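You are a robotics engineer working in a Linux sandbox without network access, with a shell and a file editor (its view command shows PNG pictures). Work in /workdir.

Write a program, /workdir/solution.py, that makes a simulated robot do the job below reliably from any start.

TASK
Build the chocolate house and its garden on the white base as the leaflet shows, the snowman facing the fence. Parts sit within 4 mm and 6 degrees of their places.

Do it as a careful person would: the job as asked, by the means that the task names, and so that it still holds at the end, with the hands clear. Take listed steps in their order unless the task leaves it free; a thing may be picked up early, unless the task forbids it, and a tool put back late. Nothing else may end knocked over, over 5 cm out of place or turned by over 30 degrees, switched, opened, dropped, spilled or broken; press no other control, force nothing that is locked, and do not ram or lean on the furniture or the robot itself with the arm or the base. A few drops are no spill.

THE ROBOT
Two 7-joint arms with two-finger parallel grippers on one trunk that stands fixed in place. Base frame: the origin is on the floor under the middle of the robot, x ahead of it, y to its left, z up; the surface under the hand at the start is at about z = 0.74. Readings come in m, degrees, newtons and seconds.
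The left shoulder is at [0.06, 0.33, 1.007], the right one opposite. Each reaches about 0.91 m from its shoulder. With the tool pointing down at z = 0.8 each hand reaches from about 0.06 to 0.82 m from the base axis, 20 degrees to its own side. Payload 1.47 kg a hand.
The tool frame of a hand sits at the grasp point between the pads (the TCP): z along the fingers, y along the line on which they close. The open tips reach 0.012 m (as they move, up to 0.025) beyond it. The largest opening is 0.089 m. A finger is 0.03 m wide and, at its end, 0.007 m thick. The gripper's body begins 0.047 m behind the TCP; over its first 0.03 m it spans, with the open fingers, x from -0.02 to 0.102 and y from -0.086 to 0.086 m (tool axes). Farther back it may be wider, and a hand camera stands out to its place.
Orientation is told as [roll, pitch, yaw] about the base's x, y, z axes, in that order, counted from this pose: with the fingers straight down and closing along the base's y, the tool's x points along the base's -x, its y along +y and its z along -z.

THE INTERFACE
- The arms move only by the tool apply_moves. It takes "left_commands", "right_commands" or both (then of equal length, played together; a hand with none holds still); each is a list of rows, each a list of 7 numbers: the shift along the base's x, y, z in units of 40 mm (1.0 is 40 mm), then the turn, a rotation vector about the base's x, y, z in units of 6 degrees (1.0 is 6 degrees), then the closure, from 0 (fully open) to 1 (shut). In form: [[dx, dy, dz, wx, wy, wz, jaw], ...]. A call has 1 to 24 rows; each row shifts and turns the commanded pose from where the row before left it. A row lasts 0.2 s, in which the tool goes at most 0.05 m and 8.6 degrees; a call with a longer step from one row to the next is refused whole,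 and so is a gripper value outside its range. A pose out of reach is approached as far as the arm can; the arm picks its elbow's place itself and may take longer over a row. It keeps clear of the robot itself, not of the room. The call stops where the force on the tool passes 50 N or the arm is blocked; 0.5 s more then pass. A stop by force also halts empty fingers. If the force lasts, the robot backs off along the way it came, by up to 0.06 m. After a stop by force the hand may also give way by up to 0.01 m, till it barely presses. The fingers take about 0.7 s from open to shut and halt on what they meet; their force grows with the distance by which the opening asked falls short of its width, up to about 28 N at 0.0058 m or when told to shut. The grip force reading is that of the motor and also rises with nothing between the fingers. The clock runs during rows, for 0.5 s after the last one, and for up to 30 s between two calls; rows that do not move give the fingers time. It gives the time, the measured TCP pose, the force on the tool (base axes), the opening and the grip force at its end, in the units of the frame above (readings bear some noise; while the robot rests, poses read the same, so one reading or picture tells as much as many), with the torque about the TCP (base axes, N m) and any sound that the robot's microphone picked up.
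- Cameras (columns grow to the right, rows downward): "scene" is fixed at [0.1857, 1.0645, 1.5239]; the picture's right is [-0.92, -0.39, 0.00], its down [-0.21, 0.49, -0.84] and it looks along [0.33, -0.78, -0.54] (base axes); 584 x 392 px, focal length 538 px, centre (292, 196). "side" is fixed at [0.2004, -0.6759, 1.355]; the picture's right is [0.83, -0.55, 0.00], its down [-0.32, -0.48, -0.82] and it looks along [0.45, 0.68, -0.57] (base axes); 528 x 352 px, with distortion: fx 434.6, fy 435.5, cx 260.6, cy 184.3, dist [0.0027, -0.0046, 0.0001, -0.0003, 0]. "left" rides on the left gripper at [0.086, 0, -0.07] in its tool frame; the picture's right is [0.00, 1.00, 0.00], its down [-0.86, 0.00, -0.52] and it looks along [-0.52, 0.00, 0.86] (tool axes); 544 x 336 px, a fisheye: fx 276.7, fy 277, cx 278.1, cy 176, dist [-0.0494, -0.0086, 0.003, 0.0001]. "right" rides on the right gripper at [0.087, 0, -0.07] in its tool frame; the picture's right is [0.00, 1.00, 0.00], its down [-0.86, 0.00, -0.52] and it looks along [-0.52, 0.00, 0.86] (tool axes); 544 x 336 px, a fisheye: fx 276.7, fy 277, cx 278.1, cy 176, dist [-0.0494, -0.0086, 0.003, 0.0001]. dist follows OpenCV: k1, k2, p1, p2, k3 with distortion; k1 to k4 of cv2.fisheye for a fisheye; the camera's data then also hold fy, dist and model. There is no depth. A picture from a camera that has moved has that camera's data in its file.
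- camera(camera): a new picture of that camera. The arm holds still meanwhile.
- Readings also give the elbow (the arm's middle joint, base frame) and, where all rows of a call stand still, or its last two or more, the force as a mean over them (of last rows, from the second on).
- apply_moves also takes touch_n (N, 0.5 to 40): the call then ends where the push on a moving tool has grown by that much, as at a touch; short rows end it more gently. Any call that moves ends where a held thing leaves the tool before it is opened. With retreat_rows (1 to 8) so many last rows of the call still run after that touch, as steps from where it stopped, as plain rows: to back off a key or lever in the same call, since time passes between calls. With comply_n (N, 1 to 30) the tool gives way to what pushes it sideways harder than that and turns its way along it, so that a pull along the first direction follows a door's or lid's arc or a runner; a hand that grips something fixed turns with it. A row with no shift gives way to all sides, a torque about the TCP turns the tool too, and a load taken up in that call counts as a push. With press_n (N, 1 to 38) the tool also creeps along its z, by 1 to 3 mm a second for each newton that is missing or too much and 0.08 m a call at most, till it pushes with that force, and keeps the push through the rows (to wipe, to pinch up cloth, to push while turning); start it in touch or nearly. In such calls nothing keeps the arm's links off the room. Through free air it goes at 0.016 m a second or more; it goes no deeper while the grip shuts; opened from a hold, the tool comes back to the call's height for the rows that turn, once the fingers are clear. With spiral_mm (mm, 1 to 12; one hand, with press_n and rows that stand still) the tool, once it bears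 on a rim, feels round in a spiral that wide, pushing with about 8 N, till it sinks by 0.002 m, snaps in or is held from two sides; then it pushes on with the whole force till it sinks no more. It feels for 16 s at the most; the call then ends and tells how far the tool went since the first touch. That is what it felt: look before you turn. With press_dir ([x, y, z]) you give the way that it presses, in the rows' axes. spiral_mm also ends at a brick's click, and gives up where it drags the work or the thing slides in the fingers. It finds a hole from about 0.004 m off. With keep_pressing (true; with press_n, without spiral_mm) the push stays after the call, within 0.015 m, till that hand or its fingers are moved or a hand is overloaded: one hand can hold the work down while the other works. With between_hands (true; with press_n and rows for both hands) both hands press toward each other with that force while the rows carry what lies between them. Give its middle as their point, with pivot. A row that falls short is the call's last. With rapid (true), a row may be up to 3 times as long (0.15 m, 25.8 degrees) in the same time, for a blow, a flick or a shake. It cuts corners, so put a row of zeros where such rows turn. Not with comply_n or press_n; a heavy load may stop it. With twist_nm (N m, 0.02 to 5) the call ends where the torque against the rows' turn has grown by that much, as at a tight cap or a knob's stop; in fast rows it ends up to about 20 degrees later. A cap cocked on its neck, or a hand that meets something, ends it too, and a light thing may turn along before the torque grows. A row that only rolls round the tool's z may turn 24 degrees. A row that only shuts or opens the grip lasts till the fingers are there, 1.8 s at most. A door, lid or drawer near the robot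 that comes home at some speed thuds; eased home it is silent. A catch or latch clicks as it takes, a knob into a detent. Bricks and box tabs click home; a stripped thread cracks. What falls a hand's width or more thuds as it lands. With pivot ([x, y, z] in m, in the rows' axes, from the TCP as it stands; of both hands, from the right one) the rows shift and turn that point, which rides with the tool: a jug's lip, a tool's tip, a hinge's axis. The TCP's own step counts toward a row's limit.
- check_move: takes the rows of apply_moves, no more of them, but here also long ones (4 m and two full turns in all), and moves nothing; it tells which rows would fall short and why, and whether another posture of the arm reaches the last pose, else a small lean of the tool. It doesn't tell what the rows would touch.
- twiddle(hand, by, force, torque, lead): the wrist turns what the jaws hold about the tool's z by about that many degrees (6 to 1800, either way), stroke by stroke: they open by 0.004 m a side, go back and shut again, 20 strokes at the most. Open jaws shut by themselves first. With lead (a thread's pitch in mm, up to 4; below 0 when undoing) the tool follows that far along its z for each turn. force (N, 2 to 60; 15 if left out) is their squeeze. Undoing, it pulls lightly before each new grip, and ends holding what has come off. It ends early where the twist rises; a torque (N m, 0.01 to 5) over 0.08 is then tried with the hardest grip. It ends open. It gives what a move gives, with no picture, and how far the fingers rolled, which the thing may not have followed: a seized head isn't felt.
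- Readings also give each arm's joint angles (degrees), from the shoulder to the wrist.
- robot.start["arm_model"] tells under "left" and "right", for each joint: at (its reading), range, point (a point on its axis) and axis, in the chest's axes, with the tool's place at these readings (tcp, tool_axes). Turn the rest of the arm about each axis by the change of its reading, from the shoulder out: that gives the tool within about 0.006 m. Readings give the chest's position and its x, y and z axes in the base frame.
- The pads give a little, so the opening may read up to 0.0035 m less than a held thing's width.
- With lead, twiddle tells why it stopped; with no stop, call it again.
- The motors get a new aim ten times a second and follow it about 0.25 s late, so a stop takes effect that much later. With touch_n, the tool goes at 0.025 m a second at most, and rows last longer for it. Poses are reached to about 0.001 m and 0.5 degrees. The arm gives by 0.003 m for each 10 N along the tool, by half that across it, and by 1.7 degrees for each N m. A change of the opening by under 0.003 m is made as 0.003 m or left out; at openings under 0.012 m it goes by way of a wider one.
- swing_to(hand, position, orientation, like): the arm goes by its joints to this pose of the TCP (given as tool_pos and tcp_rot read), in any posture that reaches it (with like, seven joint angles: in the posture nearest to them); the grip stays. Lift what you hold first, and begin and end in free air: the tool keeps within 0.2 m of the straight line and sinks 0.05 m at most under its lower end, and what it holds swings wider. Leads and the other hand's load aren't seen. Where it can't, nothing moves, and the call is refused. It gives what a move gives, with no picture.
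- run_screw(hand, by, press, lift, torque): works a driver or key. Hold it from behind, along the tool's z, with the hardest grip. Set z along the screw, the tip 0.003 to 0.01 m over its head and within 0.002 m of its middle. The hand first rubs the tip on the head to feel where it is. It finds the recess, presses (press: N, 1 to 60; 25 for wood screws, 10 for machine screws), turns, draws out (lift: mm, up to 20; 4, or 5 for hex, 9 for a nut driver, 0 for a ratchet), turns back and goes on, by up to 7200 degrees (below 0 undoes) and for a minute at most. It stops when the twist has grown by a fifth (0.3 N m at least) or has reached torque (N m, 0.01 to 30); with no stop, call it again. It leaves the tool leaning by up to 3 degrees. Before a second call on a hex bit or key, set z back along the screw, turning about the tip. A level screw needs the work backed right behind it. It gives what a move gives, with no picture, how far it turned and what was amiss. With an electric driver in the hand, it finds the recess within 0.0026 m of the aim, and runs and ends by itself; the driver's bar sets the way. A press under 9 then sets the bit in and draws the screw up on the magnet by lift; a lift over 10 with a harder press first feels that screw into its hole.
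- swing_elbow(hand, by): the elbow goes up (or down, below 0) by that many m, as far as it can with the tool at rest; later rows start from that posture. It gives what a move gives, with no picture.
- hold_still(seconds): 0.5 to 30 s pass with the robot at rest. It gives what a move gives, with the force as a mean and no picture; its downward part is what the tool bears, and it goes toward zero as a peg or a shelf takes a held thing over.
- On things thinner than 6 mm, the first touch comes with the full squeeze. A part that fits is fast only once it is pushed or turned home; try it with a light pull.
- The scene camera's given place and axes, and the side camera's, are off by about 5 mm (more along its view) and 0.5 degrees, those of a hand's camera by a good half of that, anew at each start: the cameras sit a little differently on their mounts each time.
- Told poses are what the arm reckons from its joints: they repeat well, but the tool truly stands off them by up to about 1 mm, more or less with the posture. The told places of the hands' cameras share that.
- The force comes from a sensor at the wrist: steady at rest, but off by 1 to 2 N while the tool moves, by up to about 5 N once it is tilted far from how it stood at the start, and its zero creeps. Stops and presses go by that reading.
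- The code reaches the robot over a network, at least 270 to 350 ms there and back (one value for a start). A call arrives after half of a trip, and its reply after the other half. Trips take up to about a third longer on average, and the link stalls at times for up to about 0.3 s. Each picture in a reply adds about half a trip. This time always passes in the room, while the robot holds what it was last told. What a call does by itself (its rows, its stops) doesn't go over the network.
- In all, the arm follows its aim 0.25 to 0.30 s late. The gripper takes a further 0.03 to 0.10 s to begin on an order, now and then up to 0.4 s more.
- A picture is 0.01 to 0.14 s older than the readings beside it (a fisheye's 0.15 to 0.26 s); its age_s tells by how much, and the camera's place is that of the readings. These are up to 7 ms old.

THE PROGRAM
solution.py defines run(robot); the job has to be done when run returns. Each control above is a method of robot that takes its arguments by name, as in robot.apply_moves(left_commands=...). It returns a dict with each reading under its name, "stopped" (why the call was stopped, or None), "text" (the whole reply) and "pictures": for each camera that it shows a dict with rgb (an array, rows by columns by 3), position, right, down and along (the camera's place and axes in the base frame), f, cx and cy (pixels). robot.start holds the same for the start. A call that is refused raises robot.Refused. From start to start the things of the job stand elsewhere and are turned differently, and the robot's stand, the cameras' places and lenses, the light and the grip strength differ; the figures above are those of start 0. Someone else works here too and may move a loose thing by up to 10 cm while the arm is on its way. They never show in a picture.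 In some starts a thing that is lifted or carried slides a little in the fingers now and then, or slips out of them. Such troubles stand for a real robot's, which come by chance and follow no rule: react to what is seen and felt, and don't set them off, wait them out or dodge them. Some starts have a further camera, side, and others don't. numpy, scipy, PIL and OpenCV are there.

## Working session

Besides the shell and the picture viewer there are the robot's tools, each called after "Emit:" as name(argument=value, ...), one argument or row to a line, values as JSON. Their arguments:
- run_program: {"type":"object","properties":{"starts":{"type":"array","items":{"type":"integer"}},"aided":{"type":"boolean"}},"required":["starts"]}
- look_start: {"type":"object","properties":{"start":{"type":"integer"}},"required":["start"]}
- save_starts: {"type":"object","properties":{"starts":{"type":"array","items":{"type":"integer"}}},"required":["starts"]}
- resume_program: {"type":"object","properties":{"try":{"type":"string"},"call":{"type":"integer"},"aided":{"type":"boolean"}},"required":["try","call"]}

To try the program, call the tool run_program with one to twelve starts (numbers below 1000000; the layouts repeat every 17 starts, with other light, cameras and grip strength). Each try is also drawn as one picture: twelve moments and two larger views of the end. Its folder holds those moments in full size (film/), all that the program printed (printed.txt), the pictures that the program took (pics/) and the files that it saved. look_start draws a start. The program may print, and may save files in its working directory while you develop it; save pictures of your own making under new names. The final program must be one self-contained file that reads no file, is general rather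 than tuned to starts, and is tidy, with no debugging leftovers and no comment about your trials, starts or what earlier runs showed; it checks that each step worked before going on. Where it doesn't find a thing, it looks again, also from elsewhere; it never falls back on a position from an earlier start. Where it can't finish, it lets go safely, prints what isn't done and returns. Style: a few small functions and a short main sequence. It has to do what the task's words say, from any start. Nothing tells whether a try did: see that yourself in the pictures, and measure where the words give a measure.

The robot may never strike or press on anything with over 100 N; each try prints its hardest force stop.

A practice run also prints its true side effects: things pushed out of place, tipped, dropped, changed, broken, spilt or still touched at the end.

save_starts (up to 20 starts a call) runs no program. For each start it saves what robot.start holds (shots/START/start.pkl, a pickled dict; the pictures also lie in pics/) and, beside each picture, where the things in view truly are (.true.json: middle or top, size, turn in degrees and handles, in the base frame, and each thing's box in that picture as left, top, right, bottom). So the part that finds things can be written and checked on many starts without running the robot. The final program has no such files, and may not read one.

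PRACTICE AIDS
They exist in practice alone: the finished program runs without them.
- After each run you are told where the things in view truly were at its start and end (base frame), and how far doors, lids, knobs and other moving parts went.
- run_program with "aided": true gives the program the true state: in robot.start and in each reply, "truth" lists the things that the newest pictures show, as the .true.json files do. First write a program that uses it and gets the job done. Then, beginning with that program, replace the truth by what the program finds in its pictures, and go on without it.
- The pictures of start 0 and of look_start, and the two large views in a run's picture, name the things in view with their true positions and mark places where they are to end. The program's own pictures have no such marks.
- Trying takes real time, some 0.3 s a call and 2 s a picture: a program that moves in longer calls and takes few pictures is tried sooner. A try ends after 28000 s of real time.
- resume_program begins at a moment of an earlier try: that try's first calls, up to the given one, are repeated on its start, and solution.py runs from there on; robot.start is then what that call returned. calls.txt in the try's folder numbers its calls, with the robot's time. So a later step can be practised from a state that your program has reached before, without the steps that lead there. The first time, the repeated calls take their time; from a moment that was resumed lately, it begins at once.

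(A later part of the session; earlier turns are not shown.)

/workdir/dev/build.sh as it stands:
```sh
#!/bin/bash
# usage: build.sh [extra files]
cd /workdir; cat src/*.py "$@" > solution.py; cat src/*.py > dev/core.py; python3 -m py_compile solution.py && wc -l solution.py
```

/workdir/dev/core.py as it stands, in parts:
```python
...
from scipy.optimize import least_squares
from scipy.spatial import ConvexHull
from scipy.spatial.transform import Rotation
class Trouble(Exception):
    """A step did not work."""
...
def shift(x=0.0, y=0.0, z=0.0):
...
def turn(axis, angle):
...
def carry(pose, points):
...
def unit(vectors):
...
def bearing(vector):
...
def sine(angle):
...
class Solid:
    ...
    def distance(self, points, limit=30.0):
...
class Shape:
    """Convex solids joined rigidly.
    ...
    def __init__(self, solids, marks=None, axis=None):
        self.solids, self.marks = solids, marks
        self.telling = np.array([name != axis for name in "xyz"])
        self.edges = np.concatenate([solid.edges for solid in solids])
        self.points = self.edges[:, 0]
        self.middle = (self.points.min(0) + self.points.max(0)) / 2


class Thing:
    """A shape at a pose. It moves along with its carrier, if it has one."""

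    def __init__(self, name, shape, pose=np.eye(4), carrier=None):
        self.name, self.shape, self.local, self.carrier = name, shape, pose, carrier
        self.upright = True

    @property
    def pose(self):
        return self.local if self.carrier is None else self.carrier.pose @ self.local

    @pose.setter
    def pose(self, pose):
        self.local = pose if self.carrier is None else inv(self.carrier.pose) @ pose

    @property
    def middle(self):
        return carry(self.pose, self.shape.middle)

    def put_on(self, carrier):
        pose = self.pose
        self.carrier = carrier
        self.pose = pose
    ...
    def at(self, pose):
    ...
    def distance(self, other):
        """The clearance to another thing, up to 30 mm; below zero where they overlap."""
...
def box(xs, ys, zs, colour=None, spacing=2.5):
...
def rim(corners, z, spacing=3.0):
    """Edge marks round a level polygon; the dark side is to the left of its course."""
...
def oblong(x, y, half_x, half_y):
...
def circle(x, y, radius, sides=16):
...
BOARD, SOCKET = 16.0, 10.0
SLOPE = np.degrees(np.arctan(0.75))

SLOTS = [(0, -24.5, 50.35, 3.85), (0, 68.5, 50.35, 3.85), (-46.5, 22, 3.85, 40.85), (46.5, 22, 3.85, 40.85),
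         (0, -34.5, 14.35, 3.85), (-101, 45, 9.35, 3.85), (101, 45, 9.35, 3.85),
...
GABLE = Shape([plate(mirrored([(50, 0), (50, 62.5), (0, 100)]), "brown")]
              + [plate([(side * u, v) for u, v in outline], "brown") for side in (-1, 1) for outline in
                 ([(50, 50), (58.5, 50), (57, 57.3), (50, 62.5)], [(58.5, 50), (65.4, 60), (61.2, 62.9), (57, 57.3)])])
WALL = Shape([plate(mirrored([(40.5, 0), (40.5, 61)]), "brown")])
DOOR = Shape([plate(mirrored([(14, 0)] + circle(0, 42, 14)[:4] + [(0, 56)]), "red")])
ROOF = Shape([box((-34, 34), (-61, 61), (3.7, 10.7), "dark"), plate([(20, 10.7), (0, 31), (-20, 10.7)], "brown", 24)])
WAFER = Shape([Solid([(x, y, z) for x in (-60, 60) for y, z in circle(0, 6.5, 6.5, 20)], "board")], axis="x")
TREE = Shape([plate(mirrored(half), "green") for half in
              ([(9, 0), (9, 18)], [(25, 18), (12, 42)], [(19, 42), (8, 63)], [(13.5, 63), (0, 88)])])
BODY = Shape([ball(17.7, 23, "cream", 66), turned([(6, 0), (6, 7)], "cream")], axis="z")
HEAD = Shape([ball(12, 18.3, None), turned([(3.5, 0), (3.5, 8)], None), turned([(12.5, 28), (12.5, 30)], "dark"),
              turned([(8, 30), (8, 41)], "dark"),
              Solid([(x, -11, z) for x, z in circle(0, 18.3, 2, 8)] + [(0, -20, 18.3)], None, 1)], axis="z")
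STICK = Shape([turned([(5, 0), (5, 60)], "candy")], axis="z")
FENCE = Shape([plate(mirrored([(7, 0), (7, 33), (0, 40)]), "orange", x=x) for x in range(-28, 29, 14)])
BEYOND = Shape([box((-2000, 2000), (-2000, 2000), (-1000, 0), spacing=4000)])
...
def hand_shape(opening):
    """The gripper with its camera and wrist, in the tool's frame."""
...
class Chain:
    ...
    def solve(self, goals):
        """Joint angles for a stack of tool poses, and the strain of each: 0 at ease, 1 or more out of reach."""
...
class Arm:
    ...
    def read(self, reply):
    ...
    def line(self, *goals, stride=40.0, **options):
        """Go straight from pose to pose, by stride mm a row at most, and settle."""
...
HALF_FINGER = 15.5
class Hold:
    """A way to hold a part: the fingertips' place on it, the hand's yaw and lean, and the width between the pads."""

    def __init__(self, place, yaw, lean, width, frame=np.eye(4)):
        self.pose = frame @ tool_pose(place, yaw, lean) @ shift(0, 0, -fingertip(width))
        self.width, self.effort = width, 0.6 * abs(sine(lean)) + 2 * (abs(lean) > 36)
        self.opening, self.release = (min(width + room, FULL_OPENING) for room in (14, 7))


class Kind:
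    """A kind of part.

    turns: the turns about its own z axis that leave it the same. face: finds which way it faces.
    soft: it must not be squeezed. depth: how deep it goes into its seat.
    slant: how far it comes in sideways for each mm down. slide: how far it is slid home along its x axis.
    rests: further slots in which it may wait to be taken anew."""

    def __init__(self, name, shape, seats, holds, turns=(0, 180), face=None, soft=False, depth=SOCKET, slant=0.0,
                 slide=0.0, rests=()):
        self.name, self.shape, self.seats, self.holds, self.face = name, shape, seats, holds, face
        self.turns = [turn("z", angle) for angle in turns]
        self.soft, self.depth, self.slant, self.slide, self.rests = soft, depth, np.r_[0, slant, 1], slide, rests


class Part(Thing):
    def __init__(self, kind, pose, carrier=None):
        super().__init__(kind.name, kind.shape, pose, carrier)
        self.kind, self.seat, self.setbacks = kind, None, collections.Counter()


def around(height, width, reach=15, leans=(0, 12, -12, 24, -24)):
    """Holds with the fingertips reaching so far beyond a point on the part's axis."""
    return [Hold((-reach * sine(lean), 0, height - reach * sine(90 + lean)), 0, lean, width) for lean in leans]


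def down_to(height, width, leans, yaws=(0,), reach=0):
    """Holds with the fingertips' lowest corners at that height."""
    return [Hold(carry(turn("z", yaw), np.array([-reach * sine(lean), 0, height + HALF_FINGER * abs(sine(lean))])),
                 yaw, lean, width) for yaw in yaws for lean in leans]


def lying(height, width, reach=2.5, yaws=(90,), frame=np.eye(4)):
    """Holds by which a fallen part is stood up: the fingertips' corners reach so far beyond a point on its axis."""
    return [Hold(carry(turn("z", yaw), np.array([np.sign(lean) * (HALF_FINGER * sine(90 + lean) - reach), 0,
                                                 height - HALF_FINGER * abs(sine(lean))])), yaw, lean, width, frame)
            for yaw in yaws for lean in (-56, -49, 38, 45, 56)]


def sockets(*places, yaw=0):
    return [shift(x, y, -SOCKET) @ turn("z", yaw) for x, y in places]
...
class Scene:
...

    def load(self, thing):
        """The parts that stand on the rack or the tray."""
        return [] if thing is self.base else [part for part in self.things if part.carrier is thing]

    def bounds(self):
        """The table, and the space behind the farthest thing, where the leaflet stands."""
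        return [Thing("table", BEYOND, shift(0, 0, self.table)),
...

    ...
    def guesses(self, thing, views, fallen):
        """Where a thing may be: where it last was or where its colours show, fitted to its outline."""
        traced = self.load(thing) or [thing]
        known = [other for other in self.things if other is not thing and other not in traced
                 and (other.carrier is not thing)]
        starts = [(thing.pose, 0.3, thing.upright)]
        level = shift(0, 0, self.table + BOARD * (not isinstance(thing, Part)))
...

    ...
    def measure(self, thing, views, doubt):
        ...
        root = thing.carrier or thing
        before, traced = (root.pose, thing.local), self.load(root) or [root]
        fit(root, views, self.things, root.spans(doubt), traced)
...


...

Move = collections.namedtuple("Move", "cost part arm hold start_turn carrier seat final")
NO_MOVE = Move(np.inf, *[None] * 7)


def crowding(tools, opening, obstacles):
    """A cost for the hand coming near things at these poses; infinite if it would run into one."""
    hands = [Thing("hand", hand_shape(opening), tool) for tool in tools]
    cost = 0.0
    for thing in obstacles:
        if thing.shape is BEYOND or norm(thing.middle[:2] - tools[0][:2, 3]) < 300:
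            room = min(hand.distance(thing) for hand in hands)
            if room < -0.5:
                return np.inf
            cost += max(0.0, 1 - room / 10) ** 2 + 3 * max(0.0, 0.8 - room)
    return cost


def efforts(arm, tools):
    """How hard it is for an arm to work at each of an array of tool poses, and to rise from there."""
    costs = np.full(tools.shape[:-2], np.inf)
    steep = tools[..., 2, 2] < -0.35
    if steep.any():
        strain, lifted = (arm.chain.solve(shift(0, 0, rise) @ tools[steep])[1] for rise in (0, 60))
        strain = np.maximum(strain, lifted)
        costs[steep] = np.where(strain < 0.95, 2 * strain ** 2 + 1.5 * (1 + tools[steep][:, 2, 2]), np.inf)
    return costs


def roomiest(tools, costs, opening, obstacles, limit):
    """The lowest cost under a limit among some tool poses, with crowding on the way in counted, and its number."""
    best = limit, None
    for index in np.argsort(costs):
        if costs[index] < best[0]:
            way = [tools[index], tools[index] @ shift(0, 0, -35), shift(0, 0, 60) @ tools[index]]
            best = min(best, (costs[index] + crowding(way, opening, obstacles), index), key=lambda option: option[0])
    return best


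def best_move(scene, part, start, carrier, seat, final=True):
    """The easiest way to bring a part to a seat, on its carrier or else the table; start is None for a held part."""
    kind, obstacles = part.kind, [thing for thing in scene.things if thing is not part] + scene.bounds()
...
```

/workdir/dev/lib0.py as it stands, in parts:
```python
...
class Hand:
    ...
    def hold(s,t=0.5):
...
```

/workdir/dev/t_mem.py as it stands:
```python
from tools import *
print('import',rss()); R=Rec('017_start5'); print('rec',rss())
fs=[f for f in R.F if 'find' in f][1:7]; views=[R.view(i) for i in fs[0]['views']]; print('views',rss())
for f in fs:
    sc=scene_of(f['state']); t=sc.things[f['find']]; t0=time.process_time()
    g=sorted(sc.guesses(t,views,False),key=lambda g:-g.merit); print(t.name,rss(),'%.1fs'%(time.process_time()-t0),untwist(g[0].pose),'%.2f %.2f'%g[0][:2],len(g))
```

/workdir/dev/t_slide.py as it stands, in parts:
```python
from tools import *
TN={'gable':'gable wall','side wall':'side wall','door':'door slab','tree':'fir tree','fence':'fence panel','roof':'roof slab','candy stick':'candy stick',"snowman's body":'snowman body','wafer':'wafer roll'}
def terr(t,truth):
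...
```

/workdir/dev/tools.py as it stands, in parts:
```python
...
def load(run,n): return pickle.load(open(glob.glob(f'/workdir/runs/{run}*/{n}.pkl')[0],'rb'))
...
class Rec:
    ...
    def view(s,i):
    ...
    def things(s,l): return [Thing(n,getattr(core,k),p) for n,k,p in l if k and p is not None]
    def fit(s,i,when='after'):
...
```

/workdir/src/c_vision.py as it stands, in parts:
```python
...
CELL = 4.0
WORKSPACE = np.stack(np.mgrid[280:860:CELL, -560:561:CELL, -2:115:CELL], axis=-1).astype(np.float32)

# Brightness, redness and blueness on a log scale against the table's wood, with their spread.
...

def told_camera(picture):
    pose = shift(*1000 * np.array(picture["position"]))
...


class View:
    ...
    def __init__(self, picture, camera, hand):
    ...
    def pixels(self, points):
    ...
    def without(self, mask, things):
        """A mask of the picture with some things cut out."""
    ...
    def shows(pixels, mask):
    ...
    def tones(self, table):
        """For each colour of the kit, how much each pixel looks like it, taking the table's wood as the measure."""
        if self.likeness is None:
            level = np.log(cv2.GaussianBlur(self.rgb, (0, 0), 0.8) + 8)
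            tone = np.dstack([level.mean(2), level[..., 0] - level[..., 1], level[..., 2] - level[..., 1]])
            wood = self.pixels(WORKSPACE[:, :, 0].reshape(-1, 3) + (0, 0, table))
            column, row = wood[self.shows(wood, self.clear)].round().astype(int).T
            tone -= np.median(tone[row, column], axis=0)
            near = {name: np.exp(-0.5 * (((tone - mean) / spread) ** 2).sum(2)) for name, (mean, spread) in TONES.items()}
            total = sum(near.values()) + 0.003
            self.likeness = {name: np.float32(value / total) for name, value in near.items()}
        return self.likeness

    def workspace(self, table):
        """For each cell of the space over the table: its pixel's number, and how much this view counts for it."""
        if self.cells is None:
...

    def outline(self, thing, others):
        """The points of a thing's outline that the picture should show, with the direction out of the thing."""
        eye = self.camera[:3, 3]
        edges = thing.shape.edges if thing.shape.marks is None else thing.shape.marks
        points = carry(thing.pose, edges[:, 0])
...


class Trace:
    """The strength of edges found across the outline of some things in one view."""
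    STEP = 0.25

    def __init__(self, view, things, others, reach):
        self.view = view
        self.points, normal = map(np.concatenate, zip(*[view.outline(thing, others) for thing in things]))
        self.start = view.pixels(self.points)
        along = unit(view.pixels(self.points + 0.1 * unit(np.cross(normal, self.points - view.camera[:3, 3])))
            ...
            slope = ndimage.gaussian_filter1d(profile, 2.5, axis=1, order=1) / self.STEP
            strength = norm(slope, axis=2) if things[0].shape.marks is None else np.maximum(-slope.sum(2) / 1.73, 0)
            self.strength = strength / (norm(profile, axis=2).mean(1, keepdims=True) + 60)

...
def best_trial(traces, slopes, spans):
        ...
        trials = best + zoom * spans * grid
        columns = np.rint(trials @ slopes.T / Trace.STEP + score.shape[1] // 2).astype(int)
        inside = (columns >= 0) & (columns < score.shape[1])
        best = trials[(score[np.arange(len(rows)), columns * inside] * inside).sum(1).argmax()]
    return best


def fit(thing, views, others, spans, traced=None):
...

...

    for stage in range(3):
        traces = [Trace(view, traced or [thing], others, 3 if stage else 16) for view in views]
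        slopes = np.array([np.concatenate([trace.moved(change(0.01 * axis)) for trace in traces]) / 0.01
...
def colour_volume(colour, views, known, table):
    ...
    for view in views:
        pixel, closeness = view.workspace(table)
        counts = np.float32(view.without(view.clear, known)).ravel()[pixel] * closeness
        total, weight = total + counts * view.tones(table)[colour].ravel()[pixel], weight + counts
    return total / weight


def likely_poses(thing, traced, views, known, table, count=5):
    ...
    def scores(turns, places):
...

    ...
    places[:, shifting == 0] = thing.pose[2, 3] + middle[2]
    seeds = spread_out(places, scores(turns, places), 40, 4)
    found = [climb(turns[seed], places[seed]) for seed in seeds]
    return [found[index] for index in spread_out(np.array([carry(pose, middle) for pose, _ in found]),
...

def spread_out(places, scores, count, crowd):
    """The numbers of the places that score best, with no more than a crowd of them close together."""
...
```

```bash
cd /workdir; cp -r src /tmp/src_017; python3 - <<'E'
import re
def sub(f,a,b,n=1):
    s=open(f).read(); assert s.count(a)>=1,(f,a); open(f,'w').write(s.replace(a,b) if n==0 else s.replace(a,b,n))
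f='src/c_vision.py'
sub(f,'''            level = np.log(cv2.GaussianBlur(self.rgb, (0, 0), 0.8) + 8)
            tone = np.dstack([level.mean(2), level[..., 0] - level[..., 1], level[..., 2] - level[..., 1]])
            wood = self.pixels(WORKSPACE[:, :, 0].reshape(-1, 3) + (0, 0, table))
            column, row = wood[self.shows(wood, self.clear)].round().astype(int).T
            tone -= np.median(tone[row, column], axis=0)
''','''            level = np.log(halved(cv2.GaussianBlur(self.rgb, (0, 0), 0.8)) + 8)
            tone = np.c_[level.mean(1), level[:, 0] - level[:, 1], level[:, 2] - level[:, 1]]
            wood = self.workspace(table)[:, :, 0]
            tone -= np.median(tone[wood[halved(self.clear)[wood] > 0]], axis=0)
''')
sub(f,'** 2).sum(2)) for name, (mean','** 2).sum(1)) for name, (mean')
sub(f,'np.float32(value / total)','np.float16(value / total)')
s=open(f).read()
a=s.index('        """For each cell of the space over the table: its pixel'); b=s.index('    def outline(')
s=s[:a]+'''        """For each cell of the space over the table, the number of its pixel in the halved picture."""
        if self.cells is None:
            size = np.array(self.field.shape[::-1]) // 2
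            self.cells = np.array([np.uint16(np.rint(self.pixels(sheet + (0, 0, table)) / 2).clip(0, size - 1) @ (1, size[0]))
                                   for sheet in WORKSPACE])
        return self.cells

'''+s[b:]
s=s.replace('''def told_camera(''','''def halved(image):
    """Every other pixel of every other row, in one line."""
    return image[:-1:2, :-1:2].reshape(-1, *image.shape[2:])


def told_camera(''')
s=s.replace('''        pixel, closeness = view.workspace(table)
        counts = np.float32(view.without(view.clear, known)).ravel()[pixel] * closeness
        total, weight = total + counts * view.tones(table)[colour].ravel()[pixel], weight + counts
''','''        pixel, eye = view.workspace(table), view.camera[:3, 3] - (0, 0, table)
        nearness = 380 ** 2 / sum(np.float32(line - at) ** 2 for line, at in zip(GRID, eye)).clip(200 ** 2)
        counts = halved(view.without(view.clear, known))[pixel] * nearness * np.sqrt(nearness)
        total, weight = total + counts * np.float32(view.tones(table)[colour])[pixel], weight + counts
''')
s=s.replace('''WORKSPACE = np.stack(np.mgrid[280:860:CELL, -560:561:CELL, -2:115:CELL], axis=-1).astype(np.float32)
''','''GRID = np.ogrid[280:860:CELL, -560:561:CELL, -2:115:CELL]
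WORKSPACE = np.stack(np.broadcast_arrays(*map(np.float32, GRID)), axis=-1)
''')
s=s.replace('''    seeds = spread_out(places, scores(turns, places), 40, 4)
''','''    rough = np.concatenate([scores(turns[first:first + 500], places[first:first + 500]) for first in range(0, len(places), 500)])
    seeds = spread_out(places, rough, 40, 4)
''')
s=s.replace('''        columns = np.rint(trials @ slopes.T / Trace.STEP + score.shape[1] // 2).astype(int)
        inside = (columns >= 0) & (columns < score.shape[1])
        best = trials[(score[np.arange(len(rows)), columns * inside] * inside).sum(1).argmax()]
''','''        best = trials[sum(np.interp(trials @ slope, traces[0].offsets, row, 0, 0) for slope, row in zip(slopes, score)).argmax()]
''')
s=s.replace('''    """The strength of edges found across the outline of some things in one view."""''','''    """The strength of edges found across the outline of a thing in one view."""''')
s=s.replace('''    def __init__(self, view, things, others, reach):
        self.view = view
        self.points, normal = map(np.concatenate, zip(*[view.outline(thing, others) for thing in things]))
''','''    def __init__(self, view, thing, others, reach):
        self.view = view
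        self.points, normal = view.outline(thing, others)
''')
s=s.replace('if things[0].shape.marks is None','if thing.shape.marks is None')
s=s.replace('''traces = [Trace(view, traced or [thing], others, 3 if stage else 16) for view in views]''','''traces = [Trace(view, part, others, 3 if stage else 16) for view in views for part in traced or [thing]]''')
open(f,'w').write(s)
E
dev/build.sh; dev/py dev/t_mem.py; cp dev/core.py /tmp/core_new.py; cat /tmp/src_017/*.py > dev/core.py; dev/py dev/t_mem.py; dev/build.sh
```

```text
1371 solution.py
import 108
rec 153
views 201
rack 314 5.8s [593.67 379.54 756.14   0.     0.   -79.55] 0.21 0.68 9
tray 329 2.5s [ 571.2  -165.48  756.14   -0.     -0.    -90.53] 0.35 0.71 3
roof 329 1.1s [ 659.27   14.53  740.14   -0.     -0.   -173.02] 0.42 0.86 3
roof 329 1.0s [693.52 206.9  740.14   0.     0.     9.89] 0.23 0.65 2
snowman's body 329 1.3s [386.65 -46.63 740.14   0.     0.   148.16] 0.24 0.70 5
snowman's head 329 1.3s [ 588.8  -304.35  740.14    0.      0.    140.3 ] 0.26 0.66 5
import 160
rec 160
views 201
rack 713 8.0s [593.66 379.54 756.14   0.     0.   -79.57] 0.21 0.68 7
tray 713 2.9s [ 571.21 -165.45  756.14   -0.     -0.    -90.54] 0.35 0.70 3
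roof 713 1.4s [ 659.28   14.53  740.14   -0.     -0.   -173.01] 0.42 0.85 3
roof 713 1.2s [693.53 206.9  740.14   0.     0.     9.84] 0.24 0.64 2
snowman's body 713 1.3s [386.63 -46.62 740.14   0.     0.   -67.65] 0.25 0.70 5
snowman's head 713 1.1s [ 588.74 -304.12  740.14    0.      0.     58.35] 0.26 0.67 4
1371 solution.py
```

```bash
cd /workdir; cat > dev/ed.py <<'E'
def sub(f,a,b,n=1):
    f='/workdir/src/'+f+'.py' if '/' not in f else f
    s=open(f).read(); assert s.count(a)>=1,(f,a); open(f,'w').write(s.replace(a,b) if n==0 else s.replace(a,b,n))
def between(f,a,b,new):
    f='/workdir/src/'+f+'.py' if '/' not in f else f
    s=open(f).read(); i=s.index(a); j=s.index(b,i) if b else len(s); open(f,'w').write(s[:i]+new+s[j:])
E
dev/py - <<'E'
from ed import *
between('b_kit','SLOTS = [','GABLE = ','''
def openings(slots, holes=()):
    """Marks round the slots (middle and half sizes) and the holes (middle and radius) of a board."""
    return np.concatenate([rim(oblong(*slot), 0) for slot in slots] + [rim(circle(*hole), 0) for hole in holes])


SLAB = box((-130, 130), (-90, 90), (-BOARD, 0), "white", 5)
BASE = Shape([SLAB], np.r_[SLAB.edges[SLAB.edges[:, 0, 2] > -0.1], openings(
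    [(0, -24.5, 50.35, 3.85), (0, 68.5, 50.35, 3.85), (-46.5, 22, 3.85, 40.85), (46.5, 22, 3.85, 40.85),
     (0, -34.5, 14.35, 3.85), (-101, 45, 9.35, 3.85), (101, 45, 9.35, 3.85), (-80, -74, 35.35, 3.85),
     (80, -74, 35.35, 3.85)], [(97, -25, 6.45), (-26, -74, 5.45), (26, -74, 5.45)])])
RACK = Shape([box((-68, 68), (-102, 102), (-BOARD, 0), spacing=8)], openings(
    [(0, 84, 50.35, 3.85), (0, 42, 50.35, 3.85), (0, 0, 40.85, 3.85), (0, -42, 40.85, 3.85), (0, -84, 14.35, 3.85)]))
TRAY = Shape([box((-95, 95), (-108, 96), (-BOARD, 0), spacing=8)], openings(
    [(-47, 77, 9.35, 3.85), (47, 77, 9.35, 3.85), (-47, 33, 35.35, 3.85), (47, 33, 35.35, 3.85)],
    [(-72, -19, 5.45), (-26, -19, 5.45), (22, -19, 6.45), (72, -19, 4.3)]))
''')
between('f_scene','    def load(self','    def bounds(','''    def group(self, thing):
        """A thing together with the parts that stand on it, if it is the rack or the tray."""
        return [thing] + [part for part in self.things if part.carrier is thing is not self.base]

''')
sub('f_scene','traced = self.load(thing) or [thing]','traced = self.group(thing)')
sub('f_scene','''if other is not thing and other not in traced
                 and (other.carrier is not thing)]''','''if other not in traced and other.carrier is not thing]''')
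sub('f_scene','self.load(root) or [root]','self.group(root)')
E
dev/build.sh; dev/py dev/t_mem.py | sed -n 4,5p
cat > dev/t_marks.py <<'E'
from tools import *
# replay tray / rack fits with and without marks; compare with truth of the parts
TN={'gable':'gable wall','side wall':'side wall','door':'door slab','tree':'fir tree','fence':'fence panel','candy stick':'candy stick'}
import re
for s in sys.argv[1:]:
    R=Rec('017_start'+s); out=[]
    for m in re.finditer(r'fit#(\d+) (tray|rack) ',open(R.dir+'/log.txt').read()):
        i=int(m[1]); f=R.F[i]
        if f['spans'][0]<12 or len(f['views'])>1: continue
        parts,views,others,spans,frame=R.fit(i,'before'); tr=views[0].r['truth']
        board=Thing(m[2],RACK if m[2]=='rack' else TRAY,frame); others=[o for o in others if o.name!=m[2]]
        for p in parts: p.put_on(board)
        def err():
            e=[min([norm((np.array(t['centre'])*1e3-p.middle)[:2]) for t in tr if t['name']==TN.get(p.name)] or [np.nan]) for p in parts]
            return np.nanmax(e)
        res=[]
        for traced in (parts,[board]+parts):
            board.pose=frame; allt=others+[board]+parts
            fit(board,views,allt,spans,traced); sh=fit(board,views,allt,(1,1,1,0,0,0),traced); res+=[err(),sh]
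        out.append('%s%d %.1f>%.1f(%.2f)'%(m[2][0],len(parts),res[0],res[2],res[3]))
    print(s,' '.join(out))
E
dev/py dev/t_marks.py 5 6 10 12 14 15 16
```

```text
1376 solution.py
rack 315 6.1s [593.67 379.54 756.14   0.     0.   -79.55] 0.21 0.68 9
tray 330 2.6s [ 571.19 -165.45  756.14   -0.     -0.    -90.57] 0.33 0.69 1
5 r5 0.9>0.9(0.73) r4 1.1>0.9(0.77) r3 0.5>0.5(0.86) r2 0.4>0.7(0.84) r1 0.7>1.0(0.88) t7 1.1>1.0(0.77) t6 1.9>1.9(0.78) t5 2.0>2.1(0.83) t4 2.1>2.1(0.79) t3 1.9>1.8(0.83) t2 1.9>2.0(0.84) t1 1.1>1.3(0.92)
6 r5 1.3>1.3(0.82) r4 1.3>1.0(0.82) r3 1.2>1.0(0.96) r2 0.4>0.3(0.95) r1 0.4>0.3(0.93) t7 2.4>2.4(0.78) t6 2.0>2.1(0.90) t5 2.0>1.9(0.86) t4 2.3>2.4(0.81) t3 2.6>2.6(0.83) t2 1.9>2.0(0.90) t1 4.4>2.3(0.95)
10 r5 1.2>1.2(0.85) r4 1.2>1.2(0.80) r3 0.8>0.5(0.83) r2 0.8>0.9(0.92) r1 0.3>0.1(0.94) t7 0.9>0.8(0.71) t6 1.0>1.1(0.77) t5 1.3>1.4(0.86) t4 1.2>1.3(0.70) t3 1.3>1.0(0.77) t2 6.1>1.3(0.84) t1 7.0>1.4(0.88)
12 r5 1.1>1.1(0.90) r4 1.6>1.6(0.87) r3 1.0>0.9(0.95) r2 0.7>0.3(0.87) r1 0.6>0.7(0.92) t7 1.5>1.3(0.72) t6 2.1>2.1(0.85) t5 1.5>1.5(0.89) t4 0.8>0.9(0.74) t3 1.0>0.9(0.80) t3 0.7>0.8(0.77) t2 4.9>1.7(0.85) t1 0.8>0.8(0.94)
14 r5 1.4>1.4(0.88) r4 1.2>1.2(0.84) r3 1.1>1.1(0.94) r2 0.3>0.2(0.93) r1 0.1>0.4(0.95) t7 1.1>0.9(0.75) t6 1.3>1.3(0.78) t5 1.2>1.2(0.82) t4 0.8>0.8(0.76) t3 1.0>1.0(0.84) t2 7.4>1.5(0.88) t1 6.6>1.2(0.88)
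15 r5 1.6>1.6(0.87) r4 1.3>0.8(0.91) r3 0.9>1.1(0.98) r2 0.9>1.0(0.92) r1 1.1>1.1(0.95) t7 1.5>1.1(0.78)
16 r5 1.5>1.5(0.81) r4 0.9>0.6(0.82) r3 1.1>1.0(0.95) r2 0.8>0.5(0.93) r1 0.5>0.7(0.98) t7 1.4>1.3(0.79) t6 1.8>1.8(0.83) t5 1.5>1.4(0.85) t4 1.6>1.6(0.82) t3 1.2>1.3(0.82)
```

```bash
cd /workdir; grep -n -B8 -A8 "call 546" runs/017_start16/log.txt | cut -c1-150; grep -E "^ *(544|545|546|547|548)[ :.]" runs/017_start16/calls.txt | cut -c1-300
```

```text
648-1154    fit#391 pads 1 v [146] share 0.69 [ 0.    0.01 -0.    0.    0.    0.  ]
649-1154   truth-held [-0.   0.9 -0.3] tilt 0 dyaw -30.0 w 9.9 sq 27.8
650-1154    fit#392 base 1 v [146] share 0.98 [0.52 0.01 0.   0.   0.   0.01]
651-1154    fit#393 base 1 v [146] share 0.98 [ 0.01  0.07 -0.19  0.    0.    0.  ]
652-1161    fit#394 pads 1 v [147] share 0.67 [ 0.    0.11  0.   -0.02  0.    0.  ]
653-1161   truth-held [0.3 1.1 0.4] tilt 1 dyaw -30.5 w 9.9 sq 27.6
654-1161    fit#395 base 1 v [147] share 0.95 [-0.54  0.33  0.    0.    0.   -0.  ]
655-1161    fit#396 base 1 v [147] share 0.95 [ 0.03 -0.24  0.42  0.    0.   -0.01]
656:1164    call 546 apply_moves {'touch_n': 7} stopped in row 5 (right hand): the held thing left the tool; the commanded pose is now the measured on
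657-1164 TROUBLE in aim the candy stick is not where it was
658-1164 look round [468.97 127.8  798.81]
659-1165    call 547 apply_moves {} stopped in row 3 (right hand): the held thing left the tool; the commanded pose is now the measured one
660-1198 find candy stick views [148, 149, 150]
661-1198    fit#398 candy stick 1 v [150, 149, 148] share 0.25 [ 7.95  3.64  0.    0.   -0.    0.  ]
662-1198    fit#399 candy stick 1 v [148, 149, 150] share 0.58 [-11.26  -4.02  -5.52   6.32 -10.48  -0.48]
663-1198    fit#400 candy stick 1 v [148, 149, 150] share 0.46 [  1.24  -1.41   3.17 -12.85   4.43   1.04]
664-1198    fit#401 candy stick 1 v [148, 149, 150] share 0.45 [13.55  2.18 -5.5  -1.9  -2.71  0.  ]
544 1160.8 s apply_moves
545 1161.1 s camera
546 1163.5 s apply_moves
547 1164.8 s apply_moves
548 1166.2 s swing_to
```

```bash
cd /workdir; cat dev/t_slide.py; echo ------; cat dev/t_lie.py; echo -----; cat dev/t_plan.py; grep -n -A28 "^6[01][0-9] plan roof" runs/017_start16/log.txt | cut -c1-140 | grep -v "base 1" | head -50
```

```text
from tools import *
TN={'gable':'gable wall','side wall':'side wall','door':'door slab','tree':'fir tree','fence':'fence panel','roof':'roof slab','candy stick':'candy stick',"snowman's body":'snowman body','wafer':'wafer roll'}
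def terr(t,truth):
    ts=[x for x in truth or [] if x['name']==TN.get(t.name)]
    if not ts: return None
    x=min(ts,key=lambda x:norm(np.array(x['centre'])*1e3-t.middle)); return (np.array(x['centre'])*1e3-t.middle)@t.pose[:3,:3]
def cases(runs):
    for r in runs:
        R=Rec(r)
        for i,f in enumerate(R.F):
            if 'find' not in f and len(f['views'])==1 and tuple(f['spans'])==(0,.5,0,.2,0,.2):
                t,v,o,_,fr=R.fit(i); e=terr(t[0],v[0].r['truth'])
                if e is not None and norm(e)<30: yield r,i,t[0],v[0],o,e,fr
if __name__=='__main__':
  res=collections.defaultdict(list)
  for r,i,t,v,o,e,fr in cases(['017_start%d'%s for s in (5,6,10,12,14,15,16)]):
    true=t.pose@shift(0,0,e[2]); row=[]
    for sl in (0,7,14):
        x=t.at(true@shift(0,0,sl-7)); s=fit(x,[v],o,(0,0,12,0,0,0)); row+=[untwist(inv(true)@x.pose)[2]]
    res[t.name].append(row+[s])
    if norm(e)>2.8: print(r[9:],i,t.name,'t%d'%v.r['t'],e.round(1),end=' | ')
  print()
  for k,a in res.items():
    a=np.array(a); print(k,len(a),'median',np.median(a[:,:3],0),'bad>1.5:',(abs(a[:,:3])>1.5).mean(0),'bad>3',(abs(a[:,:3])>3).mean(0),'share min %.2f med %.2f'%(a[:,3].min(),np.median(a[:,3])))
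------
from t_plan import *
rng=np.random.default_rng(1)
for s in map(int,sys.argv[1:]):
    sc=true_scene(s); out=[]; t0=time.time()
    for kind in LEAFLET:
        while vacant(sc,kind):
            part,seat=choose(sc,kind)
            if kind not in (ROOFS,WAFERS):
                part.put_on(None); r={BODIES:17.7,HEADS:12.3,STICKS:5}.get(kind,3.5); p0=part.pose
                while 1:
                    c=p0[:3,3]+rng.normal(size=3)*70; c[2]=740+r
                    part.pose=shift(*c)@turn('z',rng.uniform(0,360))@turn('x',90)@shift(0,0,-part.shape.middle[2])
                    if all(part.distance(t)>2 for t in sc.things if t is not part) and c[0]<sc.back-30 and c[0]>330: break
                part.upright=False
            play(sc,part,seat,out)
    print(s,'|'.join(out),'%.0fs'%(time.time()-t0),flush=True)
-----
import sys; sys.path.insert(0,'/workdir/dev')
from t_col import *
KN={'gable wall':GABLES,'side wall':WALLS,'door slab':DOORS,'fir tree':TREES,'fence panel':FENCES,'roof slab':ROOFS,'candy stick':STICKS,'snowman body':BODIES}
HEADS_AT={0:(511,-330),1:(460,-364),2:(420,8),3:(720,-148),4:(761,-336),5:(592,-300),6:(732,-268),8:(464,-244),9:(784,-252),11:(792,-224),12:(564,-416),13:(800,-130),16:(412,-208)}
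class Rob:
    def __init__(s,k): s.start=pickle.load(open(f'/workdir/shots/{k}/start.pkl','rb'))
def true_scene(s):
    sc=Scene(Rob(s)); T=truth_things(s); g=lambda n:[t for t in T if t.name==n]
    sc.base.pose=g('snow base')[0].pose
    rack=Thing('rack',RACK,g('door slab')[0].pose@shift(0,84,10)); tray=Thing('tray',TRAY,sorted(g('fir tree'),key=lambda t:-t.pose[1,3])[0].pose@shift(47,-77,10))
    sc.things=[sc.base,rack,tray]+[Part(k,shift(x,y,-10),b) for b,l in ((rack,ON_RACK),(tray,ON_TRAY)) for k,x,y in l]+[Part(WAFERS,shift(0,-77.3),tray)]
    sc.things+=[Part(KN[t.name],t.pose) for t in g('roof slab')+g('snowman body')]+[Part(HEADS,shift(*HEADS_AT.get(s,(750,-380)),740)@turn('z',s*77))]
    sc.back=max(carry(t.pose,t.shape.points)[:,0].max() for t in sc.things)
    return sc
def play(sc,part,seat,out):
    for _ in range(3):
        try: m=plan(sc,part,seat)
        except Trouble as e: out.append('!!'+part.name[-4:]); part.carrier,part.local=sc.base,seat; break
        if m.cost>2.5: out.append('%s%s%s %.1f/h%d'%('' if m.final else '*',part.name[-4:],m.arm.side[0].upper(),m.cost,part.kind.holds.index(m.hold)))
        m.arm.part,m.arm.hold=part,m.hold; m2=plan(sc,part,seat); m.arm.part=None
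        if m2.final!=m.final: out.append('(changed)')
        m=m2; part.carrier,part.local,part.upright=m.carrier,m.seat,True
        if m.final: break
    part.seat=seat
if __name__=='__main__':
  for s in map(int,sys.argv[1:]):
    sc=true_scene(s); out=[]; t0=time.time()
    for kind in LEAFLET:
        while vacant(sc,kind) and any(t.seat is None for t in sc.parts(kind)):
            play(sc,*choose(sc,kind),out)
    print(s,'|'.join(out),'%.0fs'%(time.time()-t0),flush=True)
314:619 plan roof left cost 0.89 hold 0 final held 0.1s
315-628    fit#208 roof 1 v [76] share 0.35 [ 0.  0. -0. -0.  0.  0.]
316-628    fit#209 pads 1 v [76] share 0.33 [-0.   -0.1   0.   -0.01 -0.    0.05]
317-628   truth-held [ -0.   -0.7 -14.2] tilt 37 dyaw -0.1 w 23.7 sq 27.6
320-632    fit#212 roof 1 v [77] share 0.29 [-0.    0.    0.27  0.   -0.   -0.  ]
321-632    fit#213 pads 1 v [77] share 0.31 [ 0.   -0.07  0.   -0.01  0.    0.03]
322-632   truth-held [  0.2  -0.5 -15.1] tilt 37 dyaw -0.1 w 23.7 sq 27.5
325-635 aimed [-5.8  -0.05 20.34 -0.27  0.18 -0.01]
326-637    call 285 apply_moves {'touch_n': 7} stopped in row 9 (left hand): TOUCH
327-637 lowered False [-6.21 -0.29 10.   -0.27 -0.22 -0.01] [0.6 0.4 0.4]
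328-639    fit#216 roof 1 v [78] share 0.34 [ 0.   -0.    3.23  0.   -0.   -0.  ]
329-639    fit#217 pads 1 v [78] share 0.34 [ 0.   -0.01  0.    0.   -0.   -0.  ]
330-639   truth-held [  0.8   0.2 -13.7] tilt 36 dyaw 0.3 w 23.7 sq 28.5
333-642 aimed [-6.11 -0.48 20.5  -0.18 -0.07 -0.15]
334-645    call 289 apply_moves {'touch_n': 7} stopped in row 10 (left hand): TOUCH
335-645 lowered False [-5.91 -0.75 10.   -0.38 -0.27 -0.15] [0.7 0.2 0.2]
336-646    fit#220 roof 1 v [79] share 0.34 [ 0.   -0.    3.45 -0.    0.    0.  ]
337-646    fit#221 pads 1 v [79] share 0.32 [-0.   -0.01 -0.    0.01 -0.   -0.01]
338-646   truth-held [  0.8  -0.1 -14.4] tilt 35 dyaw -0.2 w 23.7 sq 28.5
341-649 aimed [-5.01 -0.79 20.07  0.06  0.21  0.07]
342-652    call 293 apply_moves {'touch_n': 7} stopped in row 10 (left hand): TOUCH
```

```bash
cd /workdir; dev/py - <<'E'
from ed import *
between('e_parts','class Kind:',None,'''class Kind:
    """A kind of part.

    turns: the turns about its own z axis that leave it the same. face: finds which way it faces.
    soft: it must not be squeezed. depth: how deep it goes into its seat.
    slant: how far it comes in sideways for each mm down. slide: how far it is slid home along its x axis.
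    slots: where on the boards it may wait to be taken anew. tilts: how it may be laid on the table, once fallen."""

    def __init__(self, name, shape, seats, holds, turns=(0, 180), face=None, soft=False, depth=SOCKET, slant=0.0,
                 slide=0.0, slots=(), tilts=(turn("x", 90),)):
        self.name, self.shape, self.seats, self.holds, self.face = name, shape, seats, holds, face
        self.turns, self.slots, self.tilts = [turn("z", angle) for angle in turns], slots, tilts
        self.soft, self.depth, self.slant, self.slide = soft, depth, np.r_[0, slant, 1], slide


class Part(Thing):
    def __init__(self, kind, pose, carrier=None):
        super().__init__(kind.name, kind.shape, pose, carrier)
        self.kind, self.seat, self.origin, self.setbacks = kind, None, None, collections.Counter()


def around(height, width, reach=15, leans=(0, 12, -12, 24, -24), frame=np.eye(4), effort=0.0):
    """Holds with the fingertips reaching so far beyond a point on the part's axis."""
    return [Hold((-reach * sine(lean), 0, height - reach * sine(90 + lean)), 0, lean, width, frame, effort)
            for lean in leans]


def down_to(height, width, leans, yaws=(0,), reach=0, frame=np.eye(4)):
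    """Holds with the fingertips' lowest corners at that height."""
    return [Hold(carry(turn("z", yaw), np.array([-reach * sine(lean), 0, height + HALF_FINGER * abs(sine(lean))])),
                 yaw, lean, width, frame) for yaw in yaws for lean in leans]


def flat(height, width, yaw=90, reach=2.5, leans=(0, 20, -20), frame=np.eye(4)):
    """Holds from above on a part that lies on its side: across its x axis, or with a yaw of 0 across its z axis."""
    return down_to(-reach, width, leans, (yaw, yaw + 180), frame=frame @ shift(0, 0, height) @ turn("x", -90))


def aslant(height, width, reach=2.5, leans=(-56, -49, 38, 45, 56), yaws=(90,), frame=np.eye(4)):
    """Holds by which a lying part is stood up: the fingertips' corners reach so far beyond a point on its axis."""
    return [Hold(carry(turn("z", yaw), np.array([np.sign(lean) * (HALF_FINGER * sine(90 + lean) - reach), 0,
                                                 height - HALF_FINGER * abs(sine(lean))])), yaw, lean, width, frame)
            for yaw in yaws for lean in leans]


def sockets(*places, yaw=0):
    return [shift(x, y, -SOCKET) @ turn("z", yaw) for x, y in places]


ANY_TURN = range(0, 360, 15)
RIDGE = shift(0, 22, 100 - SOCKET)
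HOOK = shift(59, 0, 55.8) @ turn("y", SLOPE)
ROOF_EDGES = [shift(0, 0, 7.2) @ turn("y", side) @ turn("z", yaw) for side in (-90, 90) for yaw in (-90, 90)]
FENCE_SEATS, STICK_SEATS = sockets((-80, -74), (80, -74)), sockets((-26, -74), (26, -74))
GABLE_SEATS = sockets((0, 68.5), (0, -24.5))
LONG_SLOTS = [(RACK, slot) for slot in sockets((0, 84), (0, 42))]
SHORT_SLOTS = LONG_SLOTS + [(BASE, slot) for slot in FENCE_SEATS]

GABLES = Kind("gable", GABLE, GABLE_SEATS,
              around(80, 7) + aslant(6, 5, frame=HOOK) + flat(16.5, 5, leans=(0,), frame=HOOK),
              slots=LONG_SLOTS + [(BASE, slot) for slot in GABLE_SEATS])
WALLS = Kind("side wall", WALL, sockets((-46.5, 22), (46.5, 22), yaw=90),
             around(54, 7, leans=(0, 10, -10)) + aslant(40, 81) + flat(30.5, 81) + flat(30.5, 61, 0),
             face=face_wall, slots=LONG_SLOTS)
DOORS = Kind("door", DOOR, sockets((0, -34.5)),
             [Hold((0, 4.3 - 15 * sine(90 + lean), 25 - 15 * sine(lean)), -90, lean, 28) for lean in (10, 15, 20)]
             + aslant(37, 28) + flat(25, 28) + flat(28, 56, 0, leans=(0,)), slant=-0.2, slots=SHORT_SLOTS)
ROOFS = Kind("roof", ROOF, [RIDGE @ turn("z", yaw) @ turn("y", SLOPE) @ shift(36.3, 0, -3.7) for yaw in (0, 180)],
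             down_to(12.7, 24, (0, 12, -12, 24, -24, 36, -36), (0, 180), 16)
             + [hold for edge in ROOF_EDGES for hold in around(34, 7, 12, (0,), edge, effort=5)],
             turns=(0,), face=face_roof, slide=5.5, tilts=(turn("y", -40), turn("y", 40)))
WAFERS = Kind("wafer", WAFER, [RIDGE @ shift(0, 0, 3.2) @ turn("z", 90)], down_to(2.5, 12.05, (0, 7, -7, 14, -14)),
              face=face_wafer, soft=True, tilts=())
TREES = Kind("tree", TREE, sockets((-101, 45), (101, 45)),
             around(64, 7) + aslant(42, 38) + flat(24, 50, leans=(0,)), slots=SHORT_SLOTS)
BODIES = Kind("snowman's body", BODY, [shift(97, -25, -9.5)],
              around(23, 33, 9, (0, 12, -12)) + around(23, 33, 7, [lean for lean in range(-168, 169, 24) if lean]),
              turns=ANY_TURN, soft=True, depth=9.5, tilts=(turn("x", 60),))
HEADS = Kind("snowman's head", HEAD, [shift(97, -25, 21.3)],
             down_to(31, 15, (0, 12, -12, 22, -22), ANY_TURN) + aslant(34, 24, 11, (-56, 45, 80, -80), ANY_TURN),
             turns=(0,), face=face_head, soft=True, depth=8)
STICKS = Kind("candy stick", STICK, STICK_SEATS, around(50, 10) + aslant(38, 10, 4) + flat(30, 10, reach=4),
              turns=ANY_TURN, slots=[(BASE, slot) for slot in STICK_SEATS])
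FENCES = Kind("fence", FENCE, FENCE_SEATS,
              around(24, 7, 8, (0, 10, -10)) + around(35, 7, 8, (0, 10, -10, 20, -20), effort=1)
              + aslant(30, 70, leans=(38,)) + aslant(33, 70, leans=(45,)) + flat(17, 70) + flat(20, 40, 0, leans=(0,)),
              slots=SHORT_SLOTS)

LEAFLET = [GABLES, WALLS, DOORS, ROOFS, WAFERS, TREES, BODIES, HEADS, STICKS, FENCES]
ON_RACK = [(DOORS, 0, -84), (WALLS, 0, -42), (WALLS, 0, 0), (GABLES, 0, 42), (GABLES, 0, 84)]
ON_TRAY = [(TREES, -47, 77), (TREES, 47, 77), (FENCES, -47, 33), (FENCES, 47, 33), (STICKS, -72, -19), (STICKS, -26, -19)]
''')
sub('e_parts','frame=np.eye(4)):\n        self.pose','frame=np.eye(4), effort=0.0):\n        self.pose')
sub('e_parts','width, 0.6 * abs(sine(lean))','width, effort + 0.6 * abs(sine(lean))')

between('g_plan','Move = coll',None,'''Move = collections.namedtuple("Move", "cost part arm hold start_turn carrier seat final")
NO_MOVE = Move(np.inf, *[None] * 7)


def crowding(tools, opening, obstacles):
    """A cost for the hand coming near things at these poses; infinite if it would run into one."""
    hands = [Thing("hand", hand_shape(opening), tool) for tool in tools]
    cost = 0.0
    for thing in obstacles:
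        if thing.shape is BEYOND or norm(thing.middle[:2] - tools[0][:2, 3]) < 300:
            room = min(hand.distance(thing) for hand in hands)
            if room < -0.5:
                return np.inf
            cost += max(0.0, 1 - room / 10) ** 2 + 3 * max(0.0, 0.8 - room)
    return cost


def efforts(arm, tools, possible):
    """How hard it is for an arm to work at each of an array of tool poses, and to rise from there."""
    costs = np.full(possible.shape, np.inf)
    if possible.any():
        strain = np.maximum(*[arm.chain.solve(shift(0, 0, rise) @ tools[possible])[1] for rise in (0, 60)])
        costs[possible] = np.where(strain < 0.95, 2 * strain ** 2 + 1.5 * (1 + tools[possible][:, 2, 2]), np.inf)
    return costs


class Stand:
    """A pose at which a part is taken or set down, and the cost of working there by each arm, hold and turn."""

    def __init__(self, scene, part, carrier, local, toll=0.0, final=False):
        self.carrier, self.local, self.toll, self.final, self.checked = carrier, local, toll, final, set()
        self.obstacles = scene.bounds() + [thing for thing in scene.things if thing is not part]
        self.holds, pose = part.kind.holds, carrier.pose @ local if carrier else local
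        self.tools = np.array([pose @ np.array(part.kind.turns) @ hold.pose for hold in self.holds])
        lowest = np.array([(tools[:, 2] @ np.c_[corners, np.ones(len(corners))].T).min(1) for tools, corners in
                           zip(self.tools, [hand_shape(hold.opening).corners for hold in self.holds])])
        possible = (self.tools[..., 2, 2] < -0.35) & (lowest > scene.table - 0.5)
        self.costs = np.array([efforts(arm, self.tools, possible) for arm in scene.arms])
        if final:
            self.costs += 0.15 * (1 + self.tools[..., :3, 0] @ unit(scene.base.middle - pose[:3, 3]))

    def confirm(self, arm, hold):
        """Count the crowding at the best turn for an arm and a hold; tell whether that had been done already."""
        spin = self.costs[arm, hold].argmin()
        if (hold, spin) in self.checked:
            return True
        tool, opening = self.tools[hold, spin], self.holds[hold].release if self.final else self.holds[hold].opening
        way = [tool, tool @ shift(0, 0, -35), shift(0, 0, 60) @ tool]
        self.costs[:, hold, spin] += crowding(way, opening, self.obstacles)
        self.checked.add((hold, spin))
        return False


def first_stand(scene, part):
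    """Where a part is now. If it is held, that arm and hold are the only choice."""
    stand = Stand(scene, part, None, part.pose)
    for number, arm in enumerate(scene.arms):
        if arm.part is part:
            stand.costs[:] = np.inf
            stand.costs[number, part.kind.holds.index(arm.hold), 0] = 0.01
            stand.checked.add((part.kind.holds.index(arm.hold), 0))
    return stand


def route(scene, part, stands):
    """The first move on the cheapest way from the first stand to the last. Crowding is counted only where it matters."""
    holds = part.kind.holds
    extras = np.array([[[stand.toll + hold.effort + part.setbacks[arm, hold, stand.final] for hold in holds]
                        for arm in scene.arms] for stand in stands])
    while True:
        costs = np.array([stand.costs.min(2) for stand in stands])
        legs = (costs[:, None] + (costs + extras)[None]).reshape(len(stands), len(stands), -1)
        totals, onward = dijkstra(legs.min(2).T, indices=len(stands) - 1, return_predecessors=True)
        if totals[0] > 40:
            return NO_MOVE
        path = [0]
        while onward[path[-1]] >= 0:
            path.append(onward[path[-1]])
        grips = [(a, b, divmod(legs[a, b].argmin(), len(holds))) for a, b in zip(path, path[1:])]
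        if all(stands[end].confirm(*grip) for a, b, grip in grips for end in (a, b)):
            (arm, hold), goal = grips[0][2], stands[path[1]]
            taken, left = (part.kind.turns[stand.costs[arm, hold].argmin()] for stand in (stands[0], goal))
            return Move(totals[0], part, scene.arms[arm], holds[hold], taken, goal.carrier, goal.local @ left, goal.final)


def clear_spots(scene, part):
    """The roomiest patches of the table within easy reach."""
    spots = np.array([(x, y, scene.table) for x in range(340, 661, 40) for y in range(-300, 301, 40)])
    others = np.concatenate([carry(thing.pose, thing.shape.points[::3]) for thing in scene.things if thing is not part])
    room = np.array([min(120, norm(others[:, :2] - spot[:2], axis=1).min()) - 0.1 * norm(spot[:2] - (470, 0))
                     - 1000 * any(board.distance(part.at(shift(*spot))) < 15 for board in scene.boards) for spot in spots])
    return [shift(*spots[index]) for index in spread_out(spots / 4, room, 3, 1)]


def laid(part, tilt):
    """A part lying over the origin, tilted so; a round one keeps its upper side."""
    pose = tilt @ turn("z", 0 if part.shape.telling.all() else 90 - bearing(part.pose[2]))
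    return shift(*-carry(pose, part.shape.middle)[:2], -carry(pose, part.shape.corners)[:, 2].min()) @ pose


def rests(scene, part, seat=None):
    """Stands at which a part may wait to be taken anew: free slots, and the table."""
    kind, spots = part.kind, clear_spots(scene, part)
    places = [(board, slot, 2) for board, slot in scene.slots(kind) if slot is not seat]
    places += [(None, spot @ turn("z", yaw), 4 if kind.slots else 2)
               for spot in spots for yaw in range(0, 360 // len(kind.turns), 45)]
    if not part.upright:
        places += [(None, spot @ turn("z", yaw) @ laid(part, tilt), 5)
                   for spot in spots for yaw in range(0, 360, 45) for tilt in kind.tilts]
    return [Stand(scene, part, carrier, local, toll) for carrier, local, toll in places
            if all(part.at(carrier.pose @ local if carrier else local).distance(other) > 1
                   for other in scene.things if other not in (part, carrier))]


def vacant(scene, kind):
    return [seat for seat in kind.seats if not any(part.seat is seat for part in scene.parts(kind))]


def ends(scene, part, seat):
    return [first_stand(scene, part), Stand(scene, part, scene.base, seat, final=True)]


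def plan(scene, part, seat):
    """The next move for a part: straight to its seat, or to a rest on the way there."""
    start, goal = ends(scene, part, seat)
    move = route(scene, part, [start, goal])
    if move.cost > 4:
        move = route(scene, part, [start, *rests(scene, part, seat), goal])
    if move is NO_MOVE:
        raise Trouble(f"no hand can bring the {part.name} to its place")
    return move


def choose(scene, kind):
    """The vacant seat that is hardest to fill, and the spare part that suits it best."""
    spare = [part for part in scene.parts(kind) if part.seat is None]
    options = [min(((route(scene, part, ends(scene, part, seat)).cost, part, seat) for part in spare),
                   key=lambda option: option[0]) for seat in vacant(scene, kind)]
    return max(options, key=lambda option: option[0])[1:]
''')
sub('a_geometry','from scipy.spatial import ConvexHull','from scipy.sparse.csgraph import dijkstra\nfrom scipy.spatial import ConvexHull')
sub('a_geometry','''        self.points = self.edges[:, 0]
''','''        self.points, self.corners = self.edges[:, 0], np.concatenate([solid.corners for solid in solids])
''')
sub('f_scene','''    def group(self''','''    @property
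    def boards(self):
        return [thing for thing in self.things if not isinstance(thing, Part)]

    def slots(self, kind):
        return [(board, slot) for shape, slot in kind.slots for board in self.boards if board.shape is shape]

    def group(self''')
E
dev/build.sh; dev/py dev/t_plan.py 0 1 2 3 4 5 6 7 8 9 10 11 12 13 14 15 16 2>&1 | cut -c1-220
```

```text
1445 solution.py
0  13s
1 *roofL 3.5/h11 16s
2  14s
3 *roofL 4.1/h1 16s
4 *roofR 3.9/h11|roofL 2.9/h11 16s
5 *roofL 3.0/h1 16s
6 roofL 3.7/h11 12s
7  13s
8 roofL 2.7/h0 12s
9  12s
10 doorL 2.7/h0 13s
11  15s
12  14s
13 *treeR 2.5/h1 16s
14  16s
15 bodyR 3.5/h2 14s
16  15s
```

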